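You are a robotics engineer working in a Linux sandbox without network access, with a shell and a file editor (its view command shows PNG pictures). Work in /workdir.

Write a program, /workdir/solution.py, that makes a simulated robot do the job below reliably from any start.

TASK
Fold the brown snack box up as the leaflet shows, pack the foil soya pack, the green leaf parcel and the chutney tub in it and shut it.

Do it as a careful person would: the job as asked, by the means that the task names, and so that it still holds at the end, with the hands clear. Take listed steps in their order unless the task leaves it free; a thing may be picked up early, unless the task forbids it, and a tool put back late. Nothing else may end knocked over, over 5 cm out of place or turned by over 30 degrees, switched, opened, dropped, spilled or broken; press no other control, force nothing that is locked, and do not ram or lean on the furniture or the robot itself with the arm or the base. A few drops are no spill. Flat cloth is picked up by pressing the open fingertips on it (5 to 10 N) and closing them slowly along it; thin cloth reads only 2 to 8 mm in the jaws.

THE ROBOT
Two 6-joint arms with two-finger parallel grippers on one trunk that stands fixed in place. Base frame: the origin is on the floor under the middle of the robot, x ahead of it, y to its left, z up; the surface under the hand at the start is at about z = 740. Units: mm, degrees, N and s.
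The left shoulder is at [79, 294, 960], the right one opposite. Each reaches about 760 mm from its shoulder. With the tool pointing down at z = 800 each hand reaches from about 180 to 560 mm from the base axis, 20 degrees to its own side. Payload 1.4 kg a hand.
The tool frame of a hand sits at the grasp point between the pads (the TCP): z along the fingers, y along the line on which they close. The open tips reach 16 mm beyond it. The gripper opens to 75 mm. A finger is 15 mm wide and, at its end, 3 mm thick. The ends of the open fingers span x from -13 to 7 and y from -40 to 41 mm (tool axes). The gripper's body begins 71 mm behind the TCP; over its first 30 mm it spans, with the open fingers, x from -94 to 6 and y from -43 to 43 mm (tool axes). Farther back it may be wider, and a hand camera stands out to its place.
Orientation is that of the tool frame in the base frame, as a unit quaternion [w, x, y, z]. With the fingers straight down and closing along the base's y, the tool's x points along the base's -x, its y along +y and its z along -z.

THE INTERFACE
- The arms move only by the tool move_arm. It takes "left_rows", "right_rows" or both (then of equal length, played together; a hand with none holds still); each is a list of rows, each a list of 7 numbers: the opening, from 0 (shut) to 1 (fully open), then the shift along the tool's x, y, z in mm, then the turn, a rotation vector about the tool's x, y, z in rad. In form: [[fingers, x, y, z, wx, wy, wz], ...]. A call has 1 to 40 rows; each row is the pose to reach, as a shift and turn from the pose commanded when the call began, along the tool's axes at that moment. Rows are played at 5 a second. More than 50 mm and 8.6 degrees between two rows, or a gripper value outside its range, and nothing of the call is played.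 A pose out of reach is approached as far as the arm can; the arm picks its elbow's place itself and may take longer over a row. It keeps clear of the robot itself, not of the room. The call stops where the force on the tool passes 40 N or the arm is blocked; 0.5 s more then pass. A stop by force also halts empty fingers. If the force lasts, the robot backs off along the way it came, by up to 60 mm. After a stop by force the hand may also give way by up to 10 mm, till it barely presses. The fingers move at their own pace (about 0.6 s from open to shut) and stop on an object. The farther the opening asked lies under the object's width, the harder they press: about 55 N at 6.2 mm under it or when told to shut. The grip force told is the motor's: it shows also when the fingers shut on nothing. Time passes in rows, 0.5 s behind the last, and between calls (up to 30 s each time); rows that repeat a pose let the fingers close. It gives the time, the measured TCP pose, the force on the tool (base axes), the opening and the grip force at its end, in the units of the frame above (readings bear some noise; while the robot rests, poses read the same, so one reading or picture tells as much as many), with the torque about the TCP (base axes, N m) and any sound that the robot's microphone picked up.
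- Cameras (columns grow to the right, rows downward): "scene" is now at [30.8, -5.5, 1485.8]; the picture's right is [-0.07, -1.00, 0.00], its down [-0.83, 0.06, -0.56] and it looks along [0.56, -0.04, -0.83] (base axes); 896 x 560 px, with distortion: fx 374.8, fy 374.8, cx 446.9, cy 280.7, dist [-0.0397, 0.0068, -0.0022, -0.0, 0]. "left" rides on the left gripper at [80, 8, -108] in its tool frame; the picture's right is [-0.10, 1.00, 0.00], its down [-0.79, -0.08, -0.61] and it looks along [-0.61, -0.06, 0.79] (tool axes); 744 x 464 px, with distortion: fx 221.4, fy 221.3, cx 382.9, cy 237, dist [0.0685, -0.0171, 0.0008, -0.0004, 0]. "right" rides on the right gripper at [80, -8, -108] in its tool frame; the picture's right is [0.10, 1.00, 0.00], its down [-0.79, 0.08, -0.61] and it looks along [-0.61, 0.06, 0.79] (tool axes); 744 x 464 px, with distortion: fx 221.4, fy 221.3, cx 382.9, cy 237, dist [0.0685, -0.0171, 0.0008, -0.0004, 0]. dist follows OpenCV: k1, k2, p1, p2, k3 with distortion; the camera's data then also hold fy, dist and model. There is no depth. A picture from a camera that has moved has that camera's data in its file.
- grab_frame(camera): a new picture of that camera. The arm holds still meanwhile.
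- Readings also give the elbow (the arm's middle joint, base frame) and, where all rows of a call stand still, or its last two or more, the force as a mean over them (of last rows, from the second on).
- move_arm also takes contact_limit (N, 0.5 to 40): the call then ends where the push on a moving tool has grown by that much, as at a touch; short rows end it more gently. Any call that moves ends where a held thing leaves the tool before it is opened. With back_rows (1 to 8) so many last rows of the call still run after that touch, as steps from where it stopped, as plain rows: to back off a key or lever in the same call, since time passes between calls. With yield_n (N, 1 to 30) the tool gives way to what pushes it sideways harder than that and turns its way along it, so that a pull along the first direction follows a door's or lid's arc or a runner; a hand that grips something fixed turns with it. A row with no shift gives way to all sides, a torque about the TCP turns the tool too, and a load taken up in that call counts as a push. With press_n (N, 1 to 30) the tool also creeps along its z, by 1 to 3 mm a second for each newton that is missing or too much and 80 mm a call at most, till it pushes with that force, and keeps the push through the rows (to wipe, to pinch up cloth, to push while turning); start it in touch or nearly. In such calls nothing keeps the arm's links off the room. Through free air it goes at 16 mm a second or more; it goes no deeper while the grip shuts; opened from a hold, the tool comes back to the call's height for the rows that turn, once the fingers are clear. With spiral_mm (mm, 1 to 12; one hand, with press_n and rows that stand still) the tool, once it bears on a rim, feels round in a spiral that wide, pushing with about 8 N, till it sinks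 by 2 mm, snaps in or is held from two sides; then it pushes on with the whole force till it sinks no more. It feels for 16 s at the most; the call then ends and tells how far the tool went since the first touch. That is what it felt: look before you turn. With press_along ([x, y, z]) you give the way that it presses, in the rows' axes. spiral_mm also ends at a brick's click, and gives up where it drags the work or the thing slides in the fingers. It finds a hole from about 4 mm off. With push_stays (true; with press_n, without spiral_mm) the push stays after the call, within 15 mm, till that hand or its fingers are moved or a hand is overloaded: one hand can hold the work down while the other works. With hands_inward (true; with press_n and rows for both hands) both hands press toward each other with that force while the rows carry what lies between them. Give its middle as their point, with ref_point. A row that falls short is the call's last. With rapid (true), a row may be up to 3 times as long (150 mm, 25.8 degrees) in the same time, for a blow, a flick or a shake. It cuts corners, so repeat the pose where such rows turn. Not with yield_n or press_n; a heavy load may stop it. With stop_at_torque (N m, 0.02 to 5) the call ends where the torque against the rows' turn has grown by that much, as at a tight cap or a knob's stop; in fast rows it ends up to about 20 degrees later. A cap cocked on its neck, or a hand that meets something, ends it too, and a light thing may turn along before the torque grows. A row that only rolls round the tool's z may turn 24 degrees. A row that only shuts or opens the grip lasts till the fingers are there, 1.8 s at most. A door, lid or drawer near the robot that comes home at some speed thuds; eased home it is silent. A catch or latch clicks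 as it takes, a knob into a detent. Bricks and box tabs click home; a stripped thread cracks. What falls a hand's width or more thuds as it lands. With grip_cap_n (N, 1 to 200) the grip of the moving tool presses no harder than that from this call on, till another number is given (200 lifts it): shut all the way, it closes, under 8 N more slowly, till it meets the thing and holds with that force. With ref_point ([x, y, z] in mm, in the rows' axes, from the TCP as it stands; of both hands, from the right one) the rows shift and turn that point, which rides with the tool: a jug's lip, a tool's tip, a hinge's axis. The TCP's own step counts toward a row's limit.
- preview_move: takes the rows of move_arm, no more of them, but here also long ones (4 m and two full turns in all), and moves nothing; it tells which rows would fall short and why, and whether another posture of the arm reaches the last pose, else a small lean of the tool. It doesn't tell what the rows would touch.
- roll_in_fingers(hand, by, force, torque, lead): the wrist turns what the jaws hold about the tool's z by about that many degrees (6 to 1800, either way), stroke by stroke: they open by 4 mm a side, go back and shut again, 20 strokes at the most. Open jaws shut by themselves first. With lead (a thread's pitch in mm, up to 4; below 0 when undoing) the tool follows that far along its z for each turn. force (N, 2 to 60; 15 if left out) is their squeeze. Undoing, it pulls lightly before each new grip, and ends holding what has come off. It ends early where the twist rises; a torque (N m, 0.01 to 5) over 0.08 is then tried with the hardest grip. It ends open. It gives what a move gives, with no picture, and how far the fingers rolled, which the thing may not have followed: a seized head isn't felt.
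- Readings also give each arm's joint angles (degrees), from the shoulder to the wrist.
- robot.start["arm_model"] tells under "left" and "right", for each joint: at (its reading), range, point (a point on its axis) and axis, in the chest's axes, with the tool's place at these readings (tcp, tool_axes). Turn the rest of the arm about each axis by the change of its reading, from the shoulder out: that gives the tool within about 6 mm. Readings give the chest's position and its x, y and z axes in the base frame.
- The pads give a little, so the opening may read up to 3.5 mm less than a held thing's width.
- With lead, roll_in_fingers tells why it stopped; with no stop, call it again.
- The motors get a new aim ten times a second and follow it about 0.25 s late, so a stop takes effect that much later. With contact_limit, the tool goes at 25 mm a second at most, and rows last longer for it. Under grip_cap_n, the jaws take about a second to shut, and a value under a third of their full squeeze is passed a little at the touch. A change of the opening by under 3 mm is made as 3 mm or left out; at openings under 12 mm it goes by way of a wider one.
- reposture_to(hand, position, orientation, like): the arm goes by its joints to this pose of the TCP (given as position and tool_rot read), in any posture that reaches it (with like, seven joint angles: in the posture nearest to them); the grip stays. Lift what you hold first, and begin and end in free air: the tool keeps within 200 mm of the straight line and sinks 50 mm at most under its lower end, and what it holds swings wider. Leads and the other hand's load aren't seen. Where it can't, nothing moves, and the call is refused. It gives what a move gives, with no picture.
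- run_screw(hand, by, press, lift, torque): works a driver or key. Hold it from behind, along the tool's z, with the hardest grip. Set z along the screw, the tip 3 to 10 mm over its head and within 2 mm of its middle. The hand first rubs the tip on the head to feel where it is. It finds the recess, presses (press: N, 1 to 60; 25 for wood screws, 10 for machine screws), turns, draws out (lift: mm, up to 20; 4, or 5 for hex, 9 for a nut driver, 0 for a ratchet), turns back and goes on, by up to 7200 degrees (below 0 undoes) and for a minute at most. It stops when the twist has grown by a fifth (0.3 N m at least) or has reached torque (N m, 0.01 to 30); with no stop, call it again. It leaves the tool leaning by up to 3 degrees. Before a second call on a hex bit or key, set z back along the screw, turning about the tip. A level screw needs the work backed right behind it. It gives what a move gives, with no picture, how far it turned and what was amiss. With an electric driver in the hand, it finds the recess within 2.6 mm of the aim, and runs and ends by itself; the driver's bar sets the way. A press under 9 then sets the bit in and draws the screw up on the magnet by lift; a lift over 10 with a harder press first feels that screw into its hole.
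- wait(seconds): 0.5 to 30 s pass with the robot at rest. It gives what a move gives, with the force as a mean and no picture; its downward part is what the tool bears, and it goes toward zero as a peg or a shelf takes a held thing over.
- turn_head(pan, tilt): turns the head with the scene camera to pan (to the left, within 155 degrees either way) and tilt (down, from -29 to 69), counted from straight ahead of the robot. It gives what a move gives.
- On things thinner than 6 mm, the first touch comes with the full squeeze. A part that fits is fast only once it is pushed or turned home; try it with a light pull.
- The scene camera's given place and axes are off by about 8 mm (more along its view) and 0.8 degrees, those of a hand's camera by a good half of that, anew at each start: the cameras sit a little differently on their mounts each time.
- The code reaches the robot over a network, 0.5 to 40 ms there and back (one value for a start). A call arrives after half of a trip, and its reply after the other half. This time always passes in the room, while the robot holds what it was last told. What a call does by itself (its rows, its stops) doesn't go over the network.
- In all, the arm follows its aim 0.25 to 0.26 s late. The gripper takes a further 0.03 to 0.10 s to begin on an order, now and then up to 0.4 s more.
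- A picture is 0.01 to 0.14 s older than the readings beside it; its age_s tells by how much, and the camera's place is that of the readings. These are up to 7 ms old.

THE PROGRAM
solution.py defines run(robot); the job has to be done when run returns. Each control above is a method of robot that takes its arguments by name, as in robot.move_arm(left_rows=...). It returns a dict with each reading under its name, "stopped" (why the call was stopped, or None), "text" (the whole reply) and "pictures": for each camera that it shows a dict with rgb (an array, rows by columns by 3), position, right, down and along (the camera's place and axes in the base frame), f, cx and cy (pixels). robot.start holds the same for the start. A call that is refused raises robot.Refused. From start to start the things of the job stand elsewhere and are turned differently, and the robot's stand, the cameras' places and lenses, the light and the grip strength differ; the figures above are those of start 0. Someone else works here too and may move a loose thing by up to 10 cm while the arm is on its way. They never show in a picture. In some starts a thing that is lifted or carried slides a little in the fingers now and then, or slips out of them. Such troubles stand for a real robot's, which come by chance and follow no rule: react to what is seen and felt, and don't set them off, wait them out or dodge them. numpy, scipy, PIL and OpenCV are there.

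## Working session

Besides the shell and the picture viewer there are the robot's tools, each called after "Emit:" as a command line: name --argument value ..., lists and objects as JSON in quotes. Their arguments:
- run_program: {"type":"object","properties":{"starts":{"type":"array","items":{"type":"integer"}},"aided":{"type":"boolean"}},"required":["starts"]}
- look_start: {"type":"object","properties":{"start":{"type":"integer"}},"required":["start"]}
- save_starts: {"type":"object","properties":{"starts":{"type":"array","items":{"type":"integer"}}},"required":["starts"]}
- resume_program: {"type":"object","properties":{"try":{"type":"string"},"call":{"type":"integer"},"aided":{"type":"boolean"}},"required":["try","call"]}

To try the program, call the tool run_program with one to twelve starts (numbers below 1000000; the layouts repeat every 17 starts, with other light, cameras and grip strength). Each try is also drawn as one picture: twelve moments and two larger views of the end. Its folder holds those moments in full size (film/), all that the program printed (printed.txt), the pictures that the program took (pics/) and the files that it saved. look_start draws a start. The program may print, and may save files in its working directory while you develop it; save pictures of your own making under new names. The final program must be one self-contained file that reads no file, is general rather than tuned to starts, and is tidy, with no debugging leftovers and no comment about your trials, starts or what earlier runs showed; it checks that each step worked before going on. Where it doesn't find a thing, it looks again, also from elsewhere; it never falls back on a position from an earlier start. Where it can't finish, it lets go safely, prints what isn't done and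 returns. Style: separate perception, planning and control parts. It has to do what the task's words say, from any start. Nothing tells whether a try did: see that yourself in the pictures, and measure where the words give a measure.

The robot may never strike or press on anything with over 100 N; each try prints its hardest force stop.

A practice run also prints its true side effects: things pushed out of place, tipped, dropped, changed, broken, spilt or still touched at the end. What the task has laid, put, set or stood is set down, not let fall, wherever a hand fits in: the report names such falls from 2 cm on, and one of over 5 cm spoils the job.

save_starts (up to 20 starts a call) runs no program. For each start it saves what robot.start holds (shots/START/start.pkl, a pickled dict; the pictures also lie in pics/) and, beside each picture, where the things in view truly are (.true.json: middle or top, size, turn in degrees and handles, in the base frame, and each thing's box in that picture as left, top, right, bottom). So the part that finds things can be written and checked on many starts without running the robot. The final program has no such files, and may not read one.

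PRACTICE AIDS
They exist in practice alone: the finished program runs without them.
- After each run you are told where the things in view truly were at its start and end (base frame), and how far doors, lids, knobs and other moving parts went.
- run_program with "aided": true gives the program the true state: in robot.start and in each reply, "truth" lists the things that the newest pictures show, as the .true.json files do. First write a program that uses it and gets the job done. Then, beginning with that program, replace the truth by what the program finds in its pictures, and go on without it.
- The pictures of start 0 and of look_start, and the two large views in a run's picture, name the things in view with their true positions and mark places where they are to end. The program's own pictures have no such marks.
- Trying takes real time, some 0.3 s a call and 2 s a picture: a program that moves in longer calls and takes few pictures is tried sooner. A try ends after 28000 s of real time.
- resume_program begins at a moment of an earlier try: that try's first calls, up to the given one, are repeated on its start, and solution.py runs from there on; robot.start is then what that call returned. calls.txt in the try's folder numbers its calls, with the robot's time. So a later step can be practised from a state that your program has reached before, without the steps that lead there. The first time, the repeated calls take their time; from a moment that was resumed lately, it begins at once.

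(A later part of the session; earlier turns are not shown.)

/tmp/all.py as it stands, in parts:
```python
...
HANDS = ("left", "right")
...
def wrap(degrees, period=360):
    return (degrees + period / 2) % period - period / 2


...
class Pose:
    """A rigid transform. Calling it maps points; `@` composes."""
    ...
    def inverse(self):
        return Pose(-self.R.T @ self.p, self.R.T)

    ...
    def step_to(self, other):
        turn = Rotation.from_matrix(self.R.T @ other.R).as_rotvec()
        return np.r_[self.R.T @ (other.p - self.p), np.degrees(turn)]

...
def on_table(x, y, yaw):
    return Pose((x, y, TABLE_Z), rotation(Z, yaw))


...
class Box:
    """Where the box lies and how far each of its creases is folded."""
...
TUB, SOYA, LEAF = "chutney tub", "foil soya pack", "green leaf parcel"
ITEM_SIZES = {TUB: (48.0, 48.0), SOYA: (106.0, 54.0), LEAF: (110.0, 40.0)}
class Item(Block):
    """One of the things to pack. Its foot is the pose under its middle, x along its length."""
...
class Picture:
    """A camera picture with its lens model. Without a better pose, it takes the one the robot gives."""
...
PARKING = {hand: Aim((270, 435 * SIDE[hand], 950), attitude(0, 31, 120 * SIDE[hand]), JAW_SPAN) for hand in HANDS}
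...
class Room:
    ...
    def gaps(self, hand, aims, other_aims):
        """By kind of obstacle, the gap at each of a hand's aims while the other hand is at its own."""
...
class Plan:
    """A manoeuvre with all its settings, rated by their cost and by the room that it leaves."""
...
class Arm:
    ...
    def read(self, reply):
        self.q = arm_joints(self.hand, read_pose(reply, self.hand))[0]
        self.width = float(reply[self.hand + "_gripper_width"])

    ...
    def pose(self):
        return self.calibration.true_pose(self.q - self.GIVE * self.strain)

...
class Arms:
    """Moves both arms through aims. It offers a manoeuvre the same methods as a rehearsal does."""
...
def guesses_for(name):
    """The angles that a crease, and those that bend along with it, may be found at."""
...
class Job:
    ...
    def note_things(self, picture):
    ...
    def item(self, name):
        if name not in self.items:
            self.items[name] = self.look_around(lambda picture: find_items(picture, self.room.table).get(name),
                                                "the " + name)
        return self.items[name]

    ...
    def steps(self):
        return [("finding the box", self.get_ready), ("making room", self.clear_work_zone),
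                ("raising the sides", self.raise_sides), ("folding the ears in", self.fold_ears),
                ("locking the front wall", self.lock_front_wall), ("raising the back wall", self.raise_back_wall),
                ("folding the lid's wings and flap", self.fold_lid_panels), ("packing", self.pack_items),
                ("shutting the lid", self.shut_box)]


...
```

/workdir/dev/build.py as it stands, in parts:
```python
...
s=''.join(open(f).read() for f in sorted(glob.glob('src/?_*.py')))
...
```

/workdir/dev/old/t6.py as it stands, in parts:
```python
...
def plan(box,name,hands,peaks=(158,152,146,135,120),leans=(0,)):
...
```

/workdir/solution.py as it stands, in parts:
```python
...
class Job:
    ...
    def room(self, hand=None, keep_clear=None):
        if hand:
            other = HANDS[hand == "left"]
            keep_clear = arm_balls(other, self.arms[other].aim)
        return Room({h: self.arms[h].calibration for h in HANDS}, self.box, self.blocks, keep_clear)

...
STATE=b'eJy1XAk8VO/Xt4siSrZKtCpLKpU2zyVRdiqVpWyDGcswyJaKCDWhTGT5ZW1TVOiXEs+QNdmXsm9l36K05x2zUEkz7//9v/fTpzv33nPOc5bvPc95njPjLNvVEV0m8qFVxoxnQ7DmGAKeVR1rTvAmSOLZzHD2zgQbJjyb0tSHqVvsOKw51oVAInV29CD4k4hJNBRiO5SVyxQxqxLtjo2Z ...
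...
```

```bash
cd /workdir; cat src/e_control.py src/f_job.py
```

```text
# ======================================================================================
# Control
# ======================================================================================

class Interrupted(Failed):
    """A manoeuvre was broken off: a move stopped early, a grasp missed or something was not in its place."""


def read_pose(reply, hand):
    w, x, y, z = reply[hand + "_tool_rot"]
    return Pose(reply[hand + "_position"], Rotation.from_quat([x, y, z, w]).as_matrix())


class Arm:
    """Turns aims into commands for one soft arm, allowing for its calibration, friction and load."""

    GIVE = np.array([0.06, 0.06, 0.06, 0.1, 0.1, 0.1])  # bending that the motors do not read

    def __init__(self, hand, reply):
        self.hand = hand
        self.command = read_pose(reply, hand)
        self.calibration = ArmCalibration(hand, self.command.inverse() @ Picture(reply["pictures"][hand]).camera)
        self.friction = np.array([0.2, 0.6, 0.5, 0.35, 0.35, 0.3])  # degrees by which each joint trails
        self.drift, self.trim = np.zeros(6), np.zeros(3)
        self.read(reply)
        self.aim = Aim(self.command(TIP), self.command.R, self.width)

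    def read(self, reply):
        self.q = arm_joints(self.hand, read_pose(reply, self.hand))[0]
        self.width = float(reply[self.hand + "_gripper_width"])

    @property
    def strain(self):
        """How far each joint is held back from its command by something other than friction."""
        strain = arm_joints(self.hand, self.command)[0] - self.q
        return strain - np.clip(strain, -self.friction, self.friction)

    @property
    def pose(self):
        return self.calibration.true_pose(self.q - self.GIVE * self.strain)

    def commands(self, path):
        """The poses and openings to command so that the tool follows a path of aims."""
        commands, before = [], self.calibration.joints_for(self.aim.tool)
        for aim in path:
            q = self.calibration.joints_for(aim.tool)
            self.drift = np.clip(self.drift + (q - before) / 0.3, -1, 1)
            strain = load_strain(self.hand, q, aim.point, aim.force, aim.moment)
            pose = arm_chain(self.hand, q + strain * (1 + self.GIVE) + self.drift * self.friction)[0]
            commands.append((pose.shifted(self.trim), 0.0 if aim.shut else aim.opening))
            before, self.aim = q, aim
        return commands

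    def rows(self, commands):
        steps = [(opening, self.command.step_to(pose)) for pose, opening in commands]
        self.command = commands[-1][0]
        return [[float(np.clip(opening / JAW_SPAN, 0, 1)), *step[:3].tolist(), *np.radians(step[3:]).tolist()]
                for opening, step in steps]

    def miss(self):
        """The shift that would bring the aimed point of the tool to its place."""
        return self.aim.place - self.pose(self.aim.point)

    def unloaded(self):
        """The aim that leaves the tool where it is, exerting nothing."""
        self.aim, self.trim = self.aim.shifted(self.trim), np.zeros(3)
        return self.aim.relaxed(place=self.pose(self.aim.point), R=self.pose.R,
                                opening=self.width if self.aim.shut else self.aim.opening)

    def rest_where_it_is(self):
        self.aim, self.drift = self.unloaded(), np.zeros(6)

    def learn_friction(self):
        """After a move through free air, the joints trail by their friction alone."""
        trail = arm_joints(self.hand, self.command)[0] - self.q
        self.friction = np.clip(self.friction + 0.15 * self.drift * (trail - self.drift * self.friction), 0.1, 1.5)


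class Arms:
    """Moves both arms through aims. It offers a manoeuvre the same methods as a rehearsal does."""

    def __init__(self, robot):
        self.robot = robot
        self.arm = {hand: Arm(hand, robot.start) for hand in HANDS}
        self.room = Room({hand: arm.calibration for hand, arm in self.arm.items()})
        self.head_error = Pose()
        self.landmarks = {}
        self.clicks = 0

    def __getitem__(self, hand):
        return self.arm[hand]

    def note(self, reply):
        for arm in self.arm.values():
            arm.read(reply)
        self.clicks += str(reply.get("heard")).count("click")
        return reply

    def picture(self, camera):
        data = self.note(self.robot.grab_frame(camera=camera))["pictures"][camera]
        if camera in HANDS:
            return Picture(data, self[camera].calibration.camera(self[camera].q))
        picture = Picture(data)
        picture.camera = picture.camera @ self.head_error
        return picture

    def jump(self, hand, aim):
        """Go by the joints through free air; this also sets the command anew."""
        arm = self[hand]
        pose = arm_chain(hand, arm.calibration.joints_for(aim.tool))[0]
        x, y, z, w = Rotation.from_matrix(pose.R).as_quat().tolist()
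        self.note(self.robot.reposture_to(hand=hand, position=pose.p.tolist(), orientation=[w, x, y, z]))
        arm.command, arm.aim, arm.trim = pose, aim, np.zeros(3)

    def play(self, paths, carrying=False, **options):
        """Play paths of aims. If card shifts in the jaws or a row falls a little short, the rest follows."""
        todo = [dict(zip(paths, step)) for step in zip(*(self[hand].commands(path) for hand, path in paths.items()))]
        interruptions = 0
        while todo:
            todo = self.in_short_rows(todo)
            rows = {hand + "_rows": self[hand].rows([step[hand] for step in todo[:40]]) for hand in todo[0]}
            reply = self.note(self.robot.move_arm(**rows, **options))
            trouble = reply["stopped"] or "; ".join(f"{key}: {reply[key]}" for key in reply if "out of reach" in key)
            if not trouble:
                todo = todo[40:]
                continue
            idle = {hand: (arm.command, 0.0 if arm.aim.shut else arm.aim.opening)
                    for hand, arm in self.arm.items() if hand not in todo[0] and arm.aim is not PARKING[hand]}
            for hand, arm in self.arm.items():  # a stop takes the load off both arms
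                arm.command = read_pose(reply, hand)
            row, short = re.search(r"row (\d+)", trouble), re.search(r"short by ([\d.]+) mm", trouble)
            harmless = float(short[1]) <= 8 if short else "left the tool" in trouble and not carrying
            interruptions += 1
            if not harmless or interruptions > 8:
                for arm in self.arm.values():
                    arm.rest_where_it_is()
                raise Interrupted(trouble)
            done = min(int(row[1]) if row else 40, len(todo)) - (not short)
            todo = [{**idle, **step} for step in todo[done:]] or [idle] * len(idle)

    def in_short_rows(self, steps):
        """Steps (a pose and an opening for each hand), split where one would be too long for a row."""
        rows, before = [], {hand: (self[hand].command, None) for hand in steps[0]}
        for step in steps:
            changes = {hand: before[hand][0].step_to(pose) for hand, (pose, _) in step.items()}
            parts = 1 + int(max(max(np.linalg.norm(c[:3]) / 47, np.linalg.norm(c[3:]) / 8.2) for c in changes.values()))
            rows += [{hand: (before[hand][0].nudged(changes[hand] * (part + 1) / parts), step[hand][1]) for hand in step}
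                     for part in range(parts)]
            before = step
        return rows

    def move(self, routes, step=25.0, turn=6.0, hold=0, **options):
        """Lead each hand through its list of aims; the hands reach their n-th aims together."""
        paths = {hand: [self[hand].aim] for hand in routes}
        for leg in zip(*routes.values()):
            pairs = [(paths[hand][-1], aim) for hand, aim in zip(routes, leg)]
            count = 1
            for start, end in pairs:
                change = start.tool.step_to(end.tool)
                load = np.linalg.norm((end.force - start.force) / [2.5, 2.5, 6])
                count = max(count, np.linalg.norm(change[:3]) / step + load, np.linalg.norm(change[3:]) / turn + load)
            count = int(np.ceil(count))
            for path, (start, end) in zip(paths.values(), pairs):
                path += [start.toward(end, (k + 1) / count) for k in range(count)]
        self.play({hand: path[1:] + path[-1:] * hold for hand, path in paths.items()}, **options)

    def go(self, hand, *aims, **options):
        self.move({hand: aims}, **options)

    def settle(self, *hands, along=np.eye(3), tolerance=1.5, limit=12):
        """Work off what is left between the aims and the true places, in directions that are free."""
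        along = np.atleast_2d(along)
        for _ in range(5):
            misses = {hand: along @ self[hand].miss() for hand in hands}
            if np.max(np.abs(list(misses.values()))) < tolerance:
                break
            for hand, miss in misses.items():
                self[hand].trim = np.clip(self[hand].trim + 0.7 * miss @ along, -limit, limit)
            self.play({hand: [self[hand].aim] for hand in hands})

    def reach(self, hand, aim):
        """Set the jaws and go to an aim through free air."""
        arm = self[hand]
        if arm.aim.shut or abs(arm.aim.opening - aim.opening) > 2:
            self.go(hand, arm.aim.about(TIP).opened(aim.opening), grip_cap_n=200)
        arm.aim, arm.trim = arm.aim.shifted(arm.trim), np.zeros(3)
        self.play({hand: plan_transit(self.room, hand, arm.aim, aim, self[OTHER[hand]].aim)})

    def grasp(self, hand, aim, cap):
        self.go(hand, aim, hold=6, grip_cap_n=cap)
        if not max(0.8, aim.opening - 8) < self[hand].width < aim.opening + 8:
            raise Interrupted(f"the {hand} hand missed its grasp")

    def unloaded(self, hand):
        return self[hand].unloaded()

    def wait(self, seconds):
        self.note(self.robot.wait(seconds=seconds))

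    def clicked(self, times):
        return self.clicks >= times

    def need(self, **_):
        """What a manoeuvre needs has been seen to in its rehearsal."""

    def confirm(self, hand):
        """Make sure that nothing was moved while the hand was on its way."""
        for picture in (self.picture(hand), self.picture("scene")):
            for name, points in self.landmarks.items():
                if picture.shows("table", points).sum() >= 5:
                    raise Interrupted(f"the {name} has moved")

    def locate(self, hand, item):
        """A thing's place as the camera of the hand above it sees it."""
        seen = find_items(self.picture(hand), self.room.table).get(item.name)
        if not seen:
            return item
        step = item.foot.step_to(seen.foot)
        if np.hypot(*step[:2]) > 16 or abs(wrap(step[5], 180)) > 14:
            raise Interrupted(f"the {item.name} has moved")
        return Item(item.name, item.foot.nudged([*step[:2], 0, 0, 0, wrap(step[5], 180)]))

    def back_out(self):
        """Take all load off, let go and draw both hands back from where they are."""
        for hand, arm in self.arm.items():
            if arm.aim.touching is not None:
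                with suppress(Interrupted):
                    self.go(hand, arm.unloaded())
        for hand, arm in self.arm.items():
            for way in (-arm.pose.R[:, 2], Z, unit(Z + SIDE[hand] * Y)):
                with suppress(Interrupted):
                    if arm.aim.touching is not None:
                        free = arm.unloaded().opened(min(JAW_SPAN, arm.width + 22 * arm.aim.shut))
                        self.go(hand, free, hold=2, grip_cap_n=40)
                        self.go(hand, free.shifted(60 * way + 15 * Z, touching=None), step=12)

    def park(self):
        away = [hand for hand in HANDS if self[hand].aim is not PARKING[hand]]
        for hand in sorted(away, key=lambda hand: -SIDE[hand] * self[hand].aim.place[1]):
            self.reach(hand, PARKING[hand])
            self.jump(hand, PARKING[hand])


# ======================================================================================
# The job
# ======================================================================================

STATION = (380, -50, -3)  # where the box is best worked on: x, y and turn
SQUARE = 83  # a crease counts as folded from this angle on
LEAST_CLEARANCE = -12.0


def guesses_for(name):
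    """The angles that a crease, and those that bend along with it, may be found at."""
    if name == "front wall":
        return [dict(zip(FRONT_STRIP, (wall, 0.46 * curl, 0.54 * curl)))
                for wall, curl in product(range(0, 91, 10), range(0, 181, 20))]
    if name == "back wall":
        return [{"back wall": wall, "lid": lid} for wall, lid in product(range(0, 91, 10), range(2, 93, 10))]
    return [{name: angle} for angle in range(-24 if "ear" in name else 0, 115, 6)]


def repeat(step, until, tries, problem):
    """Do a step till what is seen afterwards shows that it has worked."""
    for _ in range(tries):
        if until():
            return
        step()
    if not until():
        raise Failed(problem)


class Job:
    def __init__(self, robot):
        self.robot = robot
        self.arms = Arms(robot)
        self.room = self.arms.room
        self.leaflet = None
        self.items = {}

    def angle(self, name):
        return self.room.box.angles[name]

    # ---- looking ----

    def turn_head(self, pan=0, tilt=60):
        self.arms.note(self.robot.turn_head(pan=pan, tilt=tilt))

    def look_around(self, find, what):
        """Turn the head this way and that till `find` gets something from its picture."""
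        for pan, tilt in ((0, 60), (20, 55), (-20, 55), (40, 50)):
            self.turn_head(pan, tilt)
            found = find(self.arms.picture("scene"))
            if found:
                self.turn_head()
                return found
        raise Failed(f"{what} is not to be seen")

    def survey(self, picture):
        """Find table, leaflet and blank, and correct the head camera's pose by the blank's known shape."""
        table = find_table(picture)
        rough = table and find_blank(picture, table)
        if not rough:
            return False
        blank = BoxTracker([picture]).track(Box(rough)).pose
        found = locate_camera(picture, blank.inverse() @ picture.camera, (8, 8, 8, 0.8, 0.8, 1.5), (10, 6, 4, 2, 2))
        if not found:
            return False
        self.arms.head_error = self.arms.head_error @ picture.camera.inverse() @ blank @ found[0]
        picture.camera = blank @ found[0]
        self.room.box, self.room.table = Box(blank), find_table(picture)
        self.note_things(picture)
        return True

    def is_inside(self, item):
        return np.abs(self.room.box.pose.inverse()(item.foot.p)[:2]).max() < 80 and self.angle("front wall") > SQUARE

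    def note_things(self, picture):
        box = self.room.box
        self.items = find_items(picture, self.room.table)
        self.leaflet = self.leaflet or find_leaflet(picture, self.room.table)
        loose = {name: item for name, item in self.items.items() if not self.is_inside(item)}
        self.room.things = {**loose, "leaflet": self.leaflet} if self.leaflet else loose
        marks = {"box": box.landmarks, **{name: item.landmarks for name, item in loose.items()}}
        self.arms.landmarks = {name: points[~picture.shows("table", points)] for name, points in marks.items()}

    def look(self, *creases):
        """With the hands out of the way, measure the box's pose, these creases and the places of the things."""
        self.arms.park()
        pictures = [self.arms.picture(camera) for camera in ("scene", *HANDS)]
        self.room.box = BoxTracker(pictures).track(self.room.box, [guesses_for(name) for name in creases])
        self.note_things(pictures[0])

    def item(self, name):
        if name not in self.items:
            self.items[name] = self.look_around(lambda picture: find_items(picture, self.room.table).get(name),
                                                "the " + name)
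        return self.items[name]

    def calibrate(self, hand):
        """Learn where a hand truly is from its own camera's views of the blank, if that lay still meanwhile."""
        arm, calibration, blank = self.arms[hand], self.arms[hand].calibration, self.room.box.pose
        shots = []
        for aim in [*plan_views(self.room, hand, 10), PARKING[hand]]:
            self.arms.reach(hand, aim)
            arm.learn_friction()
            shots.append((arm.q, self.arms.picture(hand)))
        self.look_around(self.survey, "the flat box")
        if np.abs(blank.step_to(self.room.box.pose)).max() < 2:
            calibration.mount = locate_mount([picture for _, picture in shots], calibration.mount)
            for q, picture in shots:
                found = locate_camera(picture, blank.inverse() @ calibration.camera(q))
                if found:
                    calibration.add_view(q, blank @ found[0], found[1])
        self.arms.jump(hand, PARKING[hand])

    # ---- planning and doing one manoeuvre ----

    def holds(self):
        """The walls by which the box can be moved."""
        if self.arms.clicked(2):
            return {"wall": "front wall", "hand": "left", "yaw": -90}
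        walls = tuple(name for name in SIDES if self.angle(name) > 50)
        return {"wall": walls} if walls else None

    def carry_out(self, plan, creases=()):
        if plan.clearance < LEAST_CLEARANCE:
            raise Failed("there is no room to " + plan.manoeuvre.__name__.replace("_", " "))
        try:
            plan.run(self.arms)
            self.room.box = plan.outcome
            self.arms.park()
        except (Interrupted, self.robot.Refused):
            self.arms.back_out()
        self.look(*creases)

    def perform(self, manoeuvre, creases=(), near=STATION, **options):
        """Carry out a manoeuvre, after sliding the box if there is more room elsewhere, and look at the outcome."""
        plan = find_plan(self.room, manoeuvre, **options)
        for gain in (8, 16, 25, 40):
            if plan.penalty < gain or not self.holds():
                break
            elsewhere = find_plan(self.room, manoeuvre, **options, **station(*near))
            if elsewhere.penalty > plan.penalty - gain:
                break
            move = find_plan(self.room, slide, goal=elsewhere.box.pose, **self.holds())
            self.carry_out(move, [move.settings["wall"]] if move.settings["wall"] in SIDES else [])
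            plan = find_plan(self.room, manoeuvre, **options)
        self.carry_out(plan, creases)

    # ---- the steps ----

    def get_ready(self):
        for hand in HANDS:
            self.arms.jump(hand, PARKING[hand])
        self.look_around(self.survey, "the flat box")
        for hand in HANDS:
            repeat(lambda: self.calibrate(hand), lambda: len(self.arms[hand].calibration.views) >= 6, 3,
                   f"the {hand} hand's camera does not see the box well")

    def is_handy(self, name):
        item = self.item(name)
        if self.is_inside(item):
            return True
        if WORK_ZONE.distances(item.outline).min() < -12 and not self.arms.clicked(2):
            return False
        yaws = tuple(range(0, 360, 45 if name == TUB else 180))
        return find_plan(self.room, pick_up, item=item, hand="left", yaw=yaws, lean=Near(0, -15, 15, 0)).clearance > 0

    def bring_near(self, name):
        item = self.item(name)
        x, y, _ = item.foot.p
        plan = find_plan(self.room, set_aside, room=self.room, item=item, x=Near(min(x, 480), 220, 540, 0.02),
                         y=Near(max(y, 260), 225, 430, 0.02), turn=Near(0, -60, 60, 0.08))
        if plan.clearance < 0:
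            raking = find_plan(self.room, rake, room=self.room, item=item)
            plan = raking if raking.clearance > plan.clearance else plan
        self.carry_out(plan)

    def fetch(self, name):
        repeat(lambda: self.bring_near(name), lambda: self.is_handy(name), 9, f"the {name} cannot be brought into reach")

    def clear_work_zone(self):
        for name in sorted(ITEM_SIZES, key=lambda name: np.linalg.norm(self.item(name).foot.p - arm_root("left"))):
            self.fetch(name)

    def raise_side(self, name):
        self.perform(pry if self.angle(name) < 56 else crease_over, carried_by([name]), name=name)

    def raise_sides(self):
        for name in sorted(SIDES, key=lambda name: find_plan(self.room, pry, name=name).penalty):
            repeat(lambda: self.raise_side(name), lambda: self.angle(name) > SQUARE, 10, f"the {name} does not stay up")

    def fold_ears(self):
        for end, spot in (("front", Near(-230, -290, -170, 0.03)), ("back", Near(170, 20, 185, 0.03))):
            for name in (f"left {end} ear", f"right {end} ear"):
                repeat(lambda: self.perform(fold_ear, [name], name=name, spot=spot), lambda: self.angle(name) > SQUARE, 4,
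                       f"the {name} does not stay in")

    def lock_front_wall(self):
        repeat(lambda: self.perform(roll_front_wall, ["front wall"]),
               lambda: self.arms.clicked(2) and self.angle("front wall") > SQUARE, 4, "the front wall does not lock")

    def raise_back_wall(self):
        repeat(lambda: self.perform(raise_back_wall, ["back wall"]), lambda: self.angle("back wall") > 14, 4,
               "the back wall does not come up")

    def fold_lid_panel(self, name):
        near, tilt, along, lead, swing, turn = {
            "left wing": ((397, 24, -26), Near(62, -35, 95, 0.02), Near(-38, -40, -20, 0), 26, 27, 0),
            "right wing": ((383, -16, 25), Near(-23, -95, 35, 0.02), Near(38, 20, 40, 0), 18, -8, -43),
            "flap": ((405, 0, 8), Near(12, -35, 35, 0.05), Near(-16, -40, 40, 0.03), 18, 0, 10)}[name]
        peak, seconds = (Near(120, 114, 120, 1.0), 0.5) if name == "flap" else (Near(156, 140, 156, 1.2), 25)
        self.perform(fold_lid_panel, ["back wall", name], near, name=name, tilt=tilt, along=along, peak=peak,
                     seconds=seconds, lead=Near(lead, 0, 34, 0.05), swing=Near(swing, -15, 45, 0.05),
                     turn=Near(turn, -50, 50, 0.05))

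    def fold_lid_panels(self):
        for name, angle in (("left wing", SQUARE), ("right wing", SQUARE), ("flap", 50)):
            repeat(lambda: self.fold_lid_panel(name), lambda: self.angle(name) > angle, 4, f"the {name} does not stay in")

    def is_packed(self, name):
        """Whether a thing lies in the box, clear of where the lid's wings and flap come down."""
        u, v, _ = self.room.box.pose.inverse()(self.item(name).outline).T
        return np.abs(u).max() < 81 and v.max() < 78 and v.min() > -90

    def pack_item(self, name):
        self.fetch(name)
        self.perform(pack, item=self.item(name))

    def pack_items(self):
        for name in [*SLOTS, *SLOTS]:
            repeat(lambda: self.pack_item(name), lambda: self.is_packed(name), 6, f"the {name} does not get into the box")

    def shut_box(self):
        repeat(lambda: self.perform(shut_lid, ["back wall"], (384, -70, 0)),
               lambda: self.angle("back wall") + self.angle("lid") > 176, 4, "the lid does not stay shut")

    def steps(self):
        return [("finding the box", self.get_ready), ("making room", self.clear_work_zone),
                ("raising the sides", self.raise_sides), ("folding the ears in", self.fold_ears),
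                ("locking the front wall", self.lock_front_wall), ("raising the back wall", self.raise_back_wall),
                ("folding the lid's wings and flap", self.fold_lid_panels), ("packing", self.pack_items),
                ("shutting the lid", self.shut_box)]


def run(robot):
    job = Job(robot)
    steps = job.steps()
    for index, (_, step) in enumerate(steps):
        try:
            step()
        except (Failed, robot.Refused) as problem:
            with suppress(Failed, robot.Refused):
                job.arms.back_out()
                job.arms.park()
            print(f"Stopped: {problem}. Not done: {', '.join(name for name, _ in steps[index:])}.")
            return
    print("The box is folded, packed and shut.")
```

```bash
cd /workdir/dev; cat build.py; echo ------; cat old/dbg.py; echo ------; cat show.py; echo -----; cat S.py; echo ----; cat L; echo; cat dry.py
```

```text
import sys,glob,base64,zlib,pickle,os
# build.py experiment.py [try mark]
os.chdir('/workdir')
s=''.join(open(f).read() for f in sorted(glob.glob('src/?_*.py')))
if len(sys.argv)>1:
    st=None
    if len(sys.argv)>2:
        d=glob.glob(f'runs/{sys.argv[2]}*')[0];b=open(f'{d}/state_{sys.argv[3]}.pkl','rb').read();st=base64.b64encode(zlib.compress(b));print(d,'call',pickle.loads(b)[0])
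    s+=open('dev/dbg.py').read()+f'\nSTATE={st!r}\n'+''.join(open('dev/'+f).read() for f in sys.argv[1].split(','))
compile(s,'solution.py','exec');open('solution.py','w').write(s)
------


import pickle,base64,zlib,traceback,time
np.set_printoptions(precision=1,suppress=True,linewidth=200)
SH={'right side':'RS','left side':'LS','right front ear':'RFE','left front ear':'LFE','right back ear':'RBE','left back ear':'LBE','front wall':'FW','wall top':'WT','inner wall':'IW','back wall':'BW','lid':'LID','right lid wing':'RW','left lid wing':'LW','lid flap':'FL'}
class Spy:
    def __init__(s,r,n=0):
        s.r=r;s.start=r.start;s.Refused=r.Refused;s.n=n;s.T={};s.fresh={};s.log=[];s.job=None;s.see(r.start);s.f=open('log.txt','w')
    def see(s,r):
        for t in r.get('truth',[]):
            k=t['name'].replace('brown snack box ','');k=SH.get(k,k);s.T[k]=t;s.fresh[k]=s.n
    def __getattr__(s,k):
        def f(**kw):
            r=getattr(s.r,k)(**kw);s.n+=1;s.see(r)
            for a,v in r.items():
                if not a.startswith(('left_','right_','chest','head','left joints','right joints')) and a not in('text','t','truth','pictures','stops so far') and not a.startswith('stopped in') and v: say('!',a,v)
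            s.log.append((s.n,k,{a:v for a,v in r.items() if a not in('pictures','text')}))
            return r
        return f
def say(*a,quiet=False):
    t=' '.join(f'{x:.1f}' if isinstance(x,float) else str(x) for x in (SPY.n,)+a)
    print(t,file=SPY.f,flush=True)
def ang(k): return SPY.T[k]['now'] if k in SPY.T else float('nan')
def angs(*ks): return ' '.join(f"{k}={ang(k):.0f}{'' if SPY.fresh.get(k)==SPY.n else '?'}" for k in (ks or SH.values()) if ks or abs(ang(k))>.9)
LAST={}
def changed():
    o=[]
    for k in SH.values():
        if k in SPY.T and abs(ang(k)-LAST.get(k,0))>1.5: LAST[k]=ang(k);o.append(f'{k}={ang(k):.0f}')
    return ' '.join(o)
def gs(g): return f'{g.hand} {g.name} y{g.yaw} t{g.tilt:.0f} a{g.along:.0f}'
def tbox():
    b=SPY.T['brown snack box'];return on_table(*b['centre'][:2],b['yaw']+180)
def tr(*a):
    b=SPY.T.get('brown snack box');P=b and getattr(SPY.job,'G',Pose())@tbox();say(*a,b and '@(%d,%d,%d,%d,t%d)'%(*P.p[:2],b['centre'][2],P.yaw,b['tilt']),changed())
def enc(o):
    if isinstance(o,Spy): return ('@spy',)
    if isinstance(o,np.ndarray): return o
    if type(o).__name__ in globals() and hasattr(o,'__dict__'): return ('@obj',type(o).__name__,enc(vars(o)))
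    if isinstance(o,dict): return {k:enc(v) for k,v in o.items()}
    if type(o) in(list,tuple): return type(o)(enc(v) for v in o)
    return o
def dec(o):
    if type(o) is tuple and o and isinstance(o[0],str):
        if o[0]=='@spy': return SPY
        if o[0]=='@obj': x=object.__new__(globals()[o[1]]);x.__dict__.update(dec(o[2]));return x
    if isinstance(o,dict): return {k:dec(v) for k,v in o.items()}
    if type(o) in(list,tuple): return type(o)(dec(v) for v in o)
    return o
def mark(name):
    pickle.dump((SPY.n,enc(SPY.job),SPY.T),open(f'state_{name}.pkl','wb'));say('mark',name)
KEY={k.replace('lid ',''):v for k,v in SH.items()}
def tB(job): return Box(job.G@tbox(),{k:ang(v) for k,v in KEY.items() if v in SPY.T})
def record(job,cams=('scene','left','right')):
    V=[]
    for c in cams:
        p=SPY.grab_frame(camera=c)['pictures'][c]
        V.append((c,p,enc(job.scene if c=='scene' else job.arms[c].calibration.camera(job.arms[c].q))))
    pickle.dump(dict(views=V,true=enc(tB(job)),fresh={k:SPY.n-v for k,v in SPY.fresh.items()},prior=enc(job.box),aims={h:enc(job.arms[h].aim) for h in HANDS}),open(f'look_{SPY.n:04d}.pkl','wb'))
def true_items(job):
    job.blocks=job.blocks[:1]+[(job.G@Pose(t['centre'],rotation(Z,t['yaw'])),np.array(t['size'])/2+3) for k,t in SPY.T.items() if k in('foil soya pack','green leaf parcel','chutney tub')]
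def true_look(job,*a,**k):
    record(job,['scene']+[h for h in HANDS if abs(job.arms[h].aim.place[1])!=430]);job.box=tB(job);true_items(job);tr('look')
def run(robot):
    global SPY
    if STATE:
        n,j,T=pickle.loads(zlib.decompress(base64.b64decode(STATE)));SPY=Spy(robot,n);SPY.T={**T,**SPY.T};job=dec(j)
    else: SPY=Spy(robot);job=Job(SPY)
    SPY.job=job
    try: experiment(job)
    except Exception as e: say(repr(e),[f'{f.name}:{f.line[:60]}' for f in traceback.extract_tb(e.__traceback__)[1:6]])
    pickle.dump(SPY.log,open('log.pkl','wb'));tr('end');mark('end')
------
def short(n): return ''.join(w[0] for w in n.split()).upper() if ' ' in n else n
def show(plan):
    o=[]
    for k,v in plan.settings.items():
        d=plan.manoeuvre.__kwdefaults__.get(k)
        if k=='room' or (isinstance(d,Near) and abs(d.best-v)<3): continue
        if k=='item': o.append('%s(%d,%d,%d)'%(v.name.split()[1],*v.foot.p[:2],v.foot.yaw))
        elif k=='goal': o.append('->(%d,%d,%d)'%(*v.p[:2],v.yaw))
        elif isinstance(v,str): o.append(short(v))
        else: o.append(f'{k}{v:.0f}')
    return f"{plan.manoeuvre.__name__} {' '.join(o)} P{plan.penalty:.0f} "+' '.join(f'{short(k)}:{g:.0f}' for k,g in sorted(plan.gaps.items(),key=lambda kv:kv[1])[:3] if g<6)
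-----
import glob,pickle,json,sys,time
_s="".join(open(f).read() for f in sorted(glob.glob("/workdir/src/?_*.py")));open("/tmp/all.py","w").write(_s);exec(compile(_s,"/tmp/all.py","exec"))
from PIL import Image
np.set_printoptions(precision=1,suppress=True,linewidth=200)
def loadpic(path):
    c=json.load(open(path+'.json'));c['rgb']=np.array(Image.open(path+'.png').convert('RGB'));return Picture(c)
def dec(o):
    if type(o) is tuple and o and isinstance(o[0],str):
        if o[0]=='@spy': return None
        if o[0]=='@obj': x=object.__new__(globals()[o[1]]);x.__dict__.update(dec(o[2]));return x
    if isinstance(o,dict): return {k:dec(v) for k,v in o.items()}
    if type(o) in(list,tuple): return type(o)(dec(v) for v in o)
    return o
def state(run,name): return dec(pickle.load(open(glob.glob(f'/workdir/runs/{run}*/state_{name}.pkl')[0],'rb'))[1])
def why(R,*step,n=2): return ' '.join(f'{k}:{v:.0f}' for k,v in sorted(R.gaps(*step).items(),key=lambda kv:kv[1])[:n])
----
#!/bin/bash
d=$(ls -d /workdir/runs/* | sort | tail -1); echo $d; cat $d/log.txt

# dry run of whole job on a layout with a kinematic dummy: dry.py layout [first_step [last_step]]
from S import *
import os
def layout(s):
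    T={}
    for cam in('scene','left','right'):
        for t in json.load(open(f'../shots/{s}/pics/000_{cam}.true.json'))['things']: T[t['name']]=t
    f=[f for f in sorted(glob.glob('../runs/*/pics/004_scene.png')) if int(f.split('start')[1].split('/')[0])%17==s]
    p=loadpic(f[-1][:-4] if f else f'../shots/{s}/pics/000_scene');tb=find_table(p);t=T['brown snack box']
    return tb,find_leaflet(p,tb),Box(on_table(*t['centre'][:2],t['yaw']+180)),{n:Item(n,on_table(*T[n]['centre'][:2],wrap(T[n]['yaw'],180)*(n!=TUB))) for n in ITEM_SIZES}
class Dummy:
    class Refused(Exception): pass
    def __init__(s): s.P={h:PARKING[h].tool for h in HANDS};s.W={h:75 for h in HANDS};s.start={**s.rep(),'pictures':pickle.load(open('../shots/0/start.pkl','rb'))['pictures']};s.n=s.rows=0
    def rep(s):
        r={'stopped':None}
        for h in HANDS:
            x,y,z,w=Rotation.from_matrix(s.P[h].R).as_quat();r.update({h+'_position':s.P[h].p,h+'_tool_rot':[w,x,y,z],h+'_gripper_width':s.W[h]})
        return r
    def move_arm(s,**k):
        s.n+=1
        for h in HANDS:
            if h+'_rows' in k: r=np.array(k[h+'_rows'][-1]);s.P[h]=s.P[h].nudged(np.r_[r[1:4],np.degrees(r[4:])]);s.W[h]=J.arms[h].aim.opening;n=len(k[h+'_rows'])
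        s.rows+=n;return s.rep()
    def reposture_to(s,hand,position,orientation): w,x,y,z=orientation;s.P[hand]=Pose(position,Rotation.from_quat([x,y,z,w]).as_matrix());return s.rep()
    def wait(s,**k): return s.rep()
exec(open('show.py').read())
def look(job,*c):
    job.arms.park();job.room.things={**{n:i for n,i in job.items.items() if not job.is_inside(i)},'leaflet':job.leaflet}
_co=Job.carry_out
def carry_out(job,plan,creases=()):
    if plan.penalty>float(os.environ.get('Q',-1)) or plan.clearance<0: print('  ',show(plan),flush=True)
    else: print('  ',plan.manoeuvre.__name__[:5],end='')
    S=plan.settings;m=plan.manoeuvre;b=job.room.box
    for n,i in job.items.items():
        if job.is_inside(i): job.items[n]=Item(n,plan.outcome.pose@b.pose.inverse()@i.foot)
    i=S.get('item')
    if m is set_aside: job.items[i.name]=Item(i.name,on_table(S['x'],S['y'],S['turn']*(i.name!=TUB)))
    if m is rake: job.items[i.name]=Item(i.name,i.foot.shifted((S['stroke']-12)*rotation(Z,S['veer'])@unit(([380,300,0]-i.foot.p)*[1,1,0])))
    if m is pack: u,v,w=SLOTS[i.name];job.items[i.name]=Item(i.name,b.pose@Pose((u,v,0),rotation(Z,w)))
    if m is pry: a=b.angles[S['name']];plan.outcome=b.folded({S['name']:16 if a<8 else 31 if a<25 else 66})
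    if m is crease_over: plan.outcome=plan.outcome.folded({n:-12 for n in carried_by([S['name']])[1:]})
    _co(job,plan,creases)
    if m is roll_front_wall: job.arms.clicks=2
_pt=plan_transit
def pt(room,hand,start,end,other):
    path=_pt(room,hand,start,end,other);g=room.gaps(hand,[a.relaxed(touching=None,box=end.box) for a in [start]+path],[other]);k=min(g,key=lambda k:g[k].min())
    if g[k].min()<-2: print(f'      transit {hand} {k} {g[k].min():.0f} at {g[k].argmin()}/{len(path)}')
    return path
import S;S.plan_transit=pt
Job.look=look;Job.carry_out=carry_out;Arms.confirm=lambda *a:None;Arms.locate=lambda s,h,i:i;Arms.settle=lambda *a,**k:None
def setup(s):
    global J
    J=Job(Dummy());J.room.table,J.leaflet,J.room.box,J.items=layout(s)
    for h in HANDS: J.arms.jump(h,PARKING[h]);J.arms[h].friction*=0
    J.look();return J
if __name__=='__main__':
  for s in map(int,sys.argv[1].split(',')):
    setup(s);t0=time.time();o=J.room.table.outline;print('LAYOUT',s,'table',o[:,0].min().round(),o[:,1].max().round(),'leaflet',J.leaflet.pose((-70,0,-150))[:2].round(),round(J.leaflet.pose.yaw),round(J.leaflet.size[1]))
    try:
        for name,step in J.steps()[1:int(sys.argv[2]) if len(sys.argv)>2 else None]: step()
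    except Failed as e: print('FAILED',e)
    print('   calls',J.robot.n,'rows',J.robot.rows,'cpu',round(time.time()-t0))
```

```bash
cd /workdir/dev; cat > dbg.py <<'EOF'


import pickle,base64,zlib,traceback,time,io
np.set_printoptions(precision=1,suppress=True,linewidth=200)
SH={'right side':'RS','left side':'LS','right front ear':'RFE','left front ear':'LFE','right back ear':'RBE','left back ear':'LBE','front wall':'FW','wall top':'WT','inner wall':'IW','back wall':'BW','lid':'LID','right lid wing':'RW','left lid wing':'LW','lid flap':'FL'}
KEY={k.replace('lid ',''):v for k,v in SH.items()}
CHEAT=False;SAVE=True;LASTSTEP=99
def short(n): return KEY.get(n) or (''.join(w[0] for w in n.split()).upper() if ' ' in n else n)
def show(plan):
    o=[]
    for k,v in plan.settings.items():
        d=(plan.manoeuvre.__kwdefaults__ or {}).get(k)
        if k=='room' or (isinstance(d,Near) and abs(d.best-v)<3): continue
        if k=='item': o.append('%s(%d,%d,%d)'%(v.name.split()[1],*v.foot.p[:2],v.foot.yaw))
        elif isinstance(v,Pose): o.append('->(%d,%d,%d)'%(*v.p[:2],v.yaw))
        elif isinstance(v,str): o.append(short(v))
        elif np.isscalar(v): o.append(f'{k}{v:.0f}')
    return f"{plan.manoeuvre.__name__} {' '.join(o)} P{plan.penalty:.0f} "+' '.join(f'{short(k)}:{g:.0f}' for k,g in sorted(plan.gaps.items(),key=lambda kv:kv[1])[:3] if g<4)
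class Spy:
    def __init__(s,r,n=0):
        s.r=r;s.start=r.start;s.Refused=r.Refused;s.n=n;s.T={};s.fresh={};s.log=[];s.job=None;s.t=0;s.G=Pose();s.last={};s.see(r.start);s.f=open('log.txt','w');s.f2=open('trace.txt','w')
    def see(s,r):
        s.t=r.get('t',s.t)
        for t in r.get('truth',[]):
            k=t['name'].replace('brown snack box ','');k=SH.get(k,k);s.T[k]=t;s.fresh[k]=s.n
    def __getattr__(s,k):
        def f(**kw):
            try: r=getattr(s.r,k)(**kw)
            except s.Refused as e: s.n+=1;say('! refused',k,e);raise
            s.n+=1;s.see(r)
            for a,v in r.items():
                if not a.startswith(('left_','right_','chest','head','left joints','right joints')) and a not in('text','t','truth','pictures','stops so far') and not a.startswith('stopped in') and v: say('!',where(),a,str(v)[:130])
            s.log.append((s.n,k,{a:v for a,v in r.items() if a not in('pictures','text')}))
            if k in('move_arm','wait'):
                hs=[h for h in HANDS if h+'_rows' in kw]
                print(s.n,where(),*[f"{h[0].upper()}{len(kw[h+'_rows'])} F{np.round(r[h+'_ft_force']).astype(int)} w{r[h+'_gripper_width']:.1f}" for h in hs],boxs(),changed(),file=s.f2,flush=True)
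            return r
        return f
MAN=set()
def where():
    st=[f for f in traceback.extract_stack() if f.name in MAN|{'back_out','park','calibrate','settle','reach','release','take_hold','steady','lift_off','pick_up','put_down'}]
    return '/'.join(f.name[:9]+(':%d'%(f.lineno-globals()[f.name].__code__.co_firstlineno) if f.name in globals() else '') for f in st)
def say(*a):
    t=' '.join(f'{x:.1f}' if isinstance(x,float) else str(x) for x in (SPY.n,)+a)
    print(t,file=SPY.f,flush=True);print('#',t,file=SPY.f2,flush=True)
def ang(k): return SPY.T[k]['now'] if k in SPY.T else float('nan')
def changed():
    o=[]
    for k in SH.values():
        if k in SPY.T and abs(ang(k)-SPY.last.get(k,0))>1.5: SPY.last[k]=ang(k);o.append(f'{k}={ang(k):.0f}')
    for k in ITEM_SIZES:
        if k in SPY.T and np.abs(np.subtract(SPY.T[k]['centre'],SPY.last.get(k,0))).max()>3: SPY.last[k]=SPY.T[k]['centre'];o.append('%s(%d,%d,%d,t%d)'%(k.split()[1],*SPY.G(SPY.last[k]),SPY.T[k].get('tilt',0)))
    return ' '.join(o)
def tbox():
    b=SPY.T['brown snack box'];return on_table(*b['centre'][:2],b['yaw']+180)
def boxs():
    b=SPY.T.get('brown snack box')
    if not b: return ''
    P=SPY.G@tbox();v=np.r_[P.p[:2],b['centre'][2],P.yaw,b['tilt']]
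    if np.abs(v-SPY.last.get('box',0)).max()<1.5: return ''
    SPY.last['box']=v;return '@(%d,%d,%d,%d,t%d)'%tuple(v)
def tB(): return Box(SPY.G@tbox(),{k:ang(v) for k,v in KEY.items() if v in SPY.T})
def titems(): return {k:Item(k,SPY.G@on_table(*SPY.T[k]['centre'][:2],wrap(SPY.T[k]['yaw'],180)*(k!=TUB))) for k in ITEM_SIZES if k in SPY.T}
class Enc(pickle.Pickler):
    def persistent_id(s,o):
        if isinstance(o,Spy): return ('spy',)
        if isinstance(o,type) and globals().get(o.__name__) is o and o.__module__==Pose.__module__: return ('cls',o.__name__)
        for h in HANDS:
            if o is PARKING[h]: return ('park',h)
class Dec(pickle.Unpickler):
    def persistent_load(s,p): return globals().get('SPY') if p[0]=='spy' else globals()[p[1]] if p[0]=='cls' else PARKING[p[1]]
def enc(o): b=io.BytesIO();Enc(b).dump(o);return b.getvalue()
def dec(b): return Dec(io.BytesIO(b)).load()
def mark():
    pickle.dump((SPY.n,enc((SPY.job,SPY.G,SPY.step)),SPY.T),open(f'state_{SPY.n}.pkl','wb'))
PICS={}
_pi=Picture.__init__
def pi(self,data,camera=None): _pi(self,data,camera);self.data=data
Picture.__init__=pi
_pic=Arms.picture
def pic(self,camera):
    p=_pic(self,camera);PICS[camera]=p;return p
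Arms.picture=pic
def dump(name,cams,**more):
    if SAVE: open(f'{name}_{SPY.n:04d}.pkl','wb').write(enc(dict(views=[({k:(np.array(v) if k=='rgb' else v) for k,v in dict(PICS[c].data).items()},PICS[c].camera) for c in cams],true=SPY.T and tB(),items=titems(),table=SPY.job.room.table,**more)))
_look=Job.look
def look(job,*creases,**k):
    prior=job.room.box;t0=time.process_time();_look(job,*creases,**k);b=job.room.box
    dump('look',('scene',*HANDS),prior=prior,creases=creases,est=b)
    names=[n for c in creases for n in guesses_for(c)[0]];o=['(%d,%d,%d)'%(*b.pose.p[:2],b.pose.yaw)]
    if SPY.T:
        t=tB();e=t.pose.step_to(b.pose)[[0,1,5]]
        if np.abs(e*[1,1,2]).max()>2: o.append(f'ERR{e}')
        for n in KEY:
            bad=abs(b.angles[n]-t.angles[n])>5
            if n in names or abs(b.angles[n]-t.angles[n])>9: o.append(f'{KEY[n]}={b.angles[n]:.0f}'+(f'/{t.angles[n]:.0f}'+'*'*(n in names))*bad)
        for n,i in titems().items():
            if n not in job.items: o.append(n.split()[1]+' unseen')
            elif np.linalg.norm(job.items[n].foot.p-i.foot.p)>6: o.append(n.split()[1]+f' off{(job.items[n].foot.p-i.foot.p)[:2]}')
        if CHEAT: job.room.box=t;job.note_things(PICS['scene'])
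    else: o+=[f'{KEY[n]}={b.angles[n]:.0f}' for n in names]
    say('  look',*o);mark()
Job.look=look
_run=Plan.run
def prun(plan,arms):
    if isinstance(arms,Rehearsal): return _run(plan,arms)
    MAN.add(plan.manoeuvre.__name__);say(show(plan))
    try: return _run(plan,arms)
    except Exception as e: say('! INT',str(e)[:100]);raise
Plan.run=prun
_conf=Arms.confirm
def conf(self,hand):
    try: _conf(self,hand)
    except Interrupted: dump('confirm',('scene',hand),landmarks=self.landmarks);raise
Arms.confirm=conf
_loc=Arms.locate
def loc(self,hand,item):
    try:
        r=_loc(self,hand,item);t=titems().get(item.name)
        say('  locate','unseen' if r is item else item.foot.step_to(r.foot)[[0,1,5]],'err',t and t.foot.step_to(r.foot)[[0,1,5]]);return r
    finally: dump('locate',(hand,),item=item)
Arms.locate=loc
def whole(job):
    for k,(name,step) in enumerate(job.steps()):
        if SPY.step<=k<=LASTSTEP:
            SPY.step=k;step()
            if k==0:
                if SPY.T: SPY.G=job.room.box.pose@tbox().inverse()
                L=job.leaflet;say('ready views',*[len(job.arms[h].calibration.views) for h in HANDS],'G',SPY.T and tbox().step_to(job.room.box.pose)[[0,1,5]],'leaflet',L and np.r_[L.pose((-70,0,-150))[:2],L.pose.yaw,L.size[1]].round());mark()
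    say('DONE')
experiment=whole
def run(robot):
    global SPY
    if STATE:
        n,j,T=pickle.loads(zlib.decompress(base64.b64decode(STATE)));SPY=Spy(robot,n);SPY.T={**T,**SPY.T};job,SPY.G,SPY.step=dec(j)
    else: SPY=Spy(robot);job=Job(SPY);SPY.step=0
    SPY.job=job
    try: experiment(job)
    except Exception as e:
        say('FAILED',repr(e)[:150],[] if isinstance(e,Failed) else [f'{f.name}:{f.line[:60]}' for f in traceback.extract_tb(e.__traceback__)[-4:]])
    pickle.dump(SPY.log,open('log.pkl','wb'));SPY.last={};say('end t=%d cpu=%d'%(SPY.t,time.process_time()),boxs(),changed())
EOF
cat > w.py <<'EOF'
EOF
cat > wc.py <<'EOF'
CHEAT=True
EOF
cat > S.py <<'EOF'
import glob,pickle,json,sys,time,os
_s="".join(open(f).read() for f in sorted(glob.glob("/workdir/src/?_*.py")));open("/tmp/all.py","w").write(_s);exec(compile(_s,"/tmp/all.py","exec"))
_d=open('/workdir/dev/dbg.py').read();exec(_d[:_d.index('PICS={}')])
from PIL import Image
def loadpic(path):
    c=json.load(open(path+'.json'));c['rgb']=np.array(Image.open(path+'.png').convert('RGB'));return Picture(c)
def rdir(run): return sorted(glob.glob(f'/workdir/runs/{int(run):03d}*'))[0]
def state(run,n): return dec(pickle.load(open(f'{rdir(run)}/state_{n}.pkl','rb'))[1])[0]
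def load(path):
    d=dec(open(path,'rb').read());d['pics']=[Picture(*v) for v in d['views']];return d
EOF
sed -i "s/^exec(open('show.py').read())//" dry.py
python build.py wc.py; ls ../runs | tail -3; cat ../runs/067*/calls.txt | head -5
```

```text
065_start6
066_start6
067_start6
1 1.3 s reposture_to
2 2.9 s reposture_to
3 4.1 s turn_head
4 4.1 s grab_frame
5 10.2 s move_arm
```

Emit:
run_program --starts '[6]' --aided true

```text
start 6: the program ran to its end; ended at 4 s after 4 calls; force stops 0; side effects: none; picture: runs/068_start6/film.png
truly, at the start (base frame, mm): brown snack box middle [414.0, -35.0, 741.0], turned 146.0 degrees; foil soya pack middle [343.0, 250.0, 750.0], turned 120.0 degrees; brown snack box inside top [413.0, -37.0, 743.0], turned 146.0 degrees; green leaf parcel middle [519.0, 263.0, 750.0], turned 127.0 degrees; chutney tub middle [639.0, 199.0, 750.0], turned -158.0 degrees; brown snack box right back ear middle [254.0, -69.0, 741.0], turned to 0.0 degrees (shut 90.0, open 0.0); brown snack box right side middle [321.0, 29.0, 741.0], turned to 0.0 degrees (shut 90.0, open 0.0); brown snack box back wall middle [347.0, -133.0, 741.0], turned to -0.0 degrees (shut 90.0, open 0.0); brown snack box right lid wing middle [197.0, -171.0, 741.0], turned to 0.0 degrees (shut 90.0, open 0.0); brown snack box right front ear middle [387.0, 126.0, 741.0], turned to -0.0 degrees (shut 90.0, open 0.0); brown snack box lid middle [284.0, -226.0, 741.0], turned to -0.0 degrees (shut 90.0, open 0.0); brown snack box left back ear middle [441.0, -196.0, 741.0], turned to 0.0 degrees (shut 90.0, open 0.0); brown snack box front wall middle [481.0, 62.0, 741.0], turned to -0.0 degrees (shut 90.0, open 0.0); brown snack box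 left side middle [507.0, -99.0, 741.0], turned to -0.0 degrees (shut 90.0, open 0.0); brown snack box left lid wing middle [366.0, -287.0, 741.0], turned to 0.0 degrees (shut 90.0, open 0.0); brown snack box wall top middle [498.0, 87.0, 741.0], turned to -0.0 degrees (shut 90.0, open 0.0)
truly, at the end (base frame, mm): brown snack box middle [414.0, -35.0, 741.0], turned 146.0 degrees; foil soya pack middle [343.0, 250.0, 750.0], turned 120.0 degrees; brown snack box inside top [413.0, -37.0, 743.0], turned 146.0 degrees; green leaf parcel middle [519.0, 263.0, 750.0], turned 127.0 degrees; chutney tub middle [639.0, 199.0, 750.0], turned -158.0 degrees; brown snack box lid flap middle [222.0, -316.0, 741.0], turned to 0.0 degrees (shut 90.0, open 0.0); brown snack box left lid wing middle [366.0, -287.0, 741.0], turned to 0.0 degrees (shut 90.0, open 0.0); brown snack box lid middle [284.0, -226.0, 741.0], turned to -0.0 degrees (shut 90.0, open 0.0); brown snack box right lid wing middle [197.0, -171.0, 741.0], turned to 0.0 degrees (shut 90.0, open 0.0); brown snack box left back ear middle [441.0, -196.0, 741.0], turned to 0.0 degrees (shut 90.0, open 0.0); brown snack box back wall middle [347.0, -133.0, 741.0], turned to -0.0 degrees (shut 90.0, open 0.0); brown snack box right front ear middle [387.0, 126.0, 741.0], turned to -0.0 degrees (shut 90.0, open 0.0); brown snack box right back ear middle [254.0, -69.0, 741.0], turned to 0.0 degrees (shut 90.0, open 0.0)
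truly, parts that move: brown snack box right back ear turns from 90 (shut) to 0 (open) degrees: 0 at the start, 0 to 0 on the way, 0 at the end; brown snack box right side turns from 90 (shut) to 0 (open) degrees: 0 at the start, 0 to 0 on the way, 0 at the end; brown snack box back wall turns from 90 (shut) to 0 (open) degrees: -0 at the start, -0 to -0 on the way, -0 at the end; brown snack box right lid wing turns from 90 (shut) to 0 (open) degrees: 0 at the start, 0 to 0 on the way, 0 at the end; brown snack box right front ear turns from 90 (shut) to 0 (open) degrees: -0 at the start, -0 to -0 on the way, -0 at the end; brown snack box lid turns from 90 (shut) to 0 (open) degrees: -0 at the start, -0 to -0 on the way, -0 at the end; brown snack box left back ear turns from 90 (shut) to 0 (open) degrees: 0 at the start, 0 to 0 on the way, 0 at the end; brown snack box front wall turns from 90 (shut) to 0 (open) degrees: -0 at the start, -0 to -0 on the way, -0 at the end
```

```bash
bash /workdir/dev/L
```

```text
/workdir/runs/068_start6
4 FAILED KeyError('left_tool_rot') ['picture:data = self.note(self.robot.grab_frame(camera=camera))["pict', 'note:arm.read(reply)', 'read:self.q = arm_joints(self.hand, read_pose(reply, self.hand))[', 'read_pose:w, x, y, z = reply[hand + "_tool_rot"]']
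4 end t=4 cpu=0 @(414,-35,741,-33,t0) tub(639,199,750,t0) soya(343,250,750,t0) leaf(519,263,750,t0)
```

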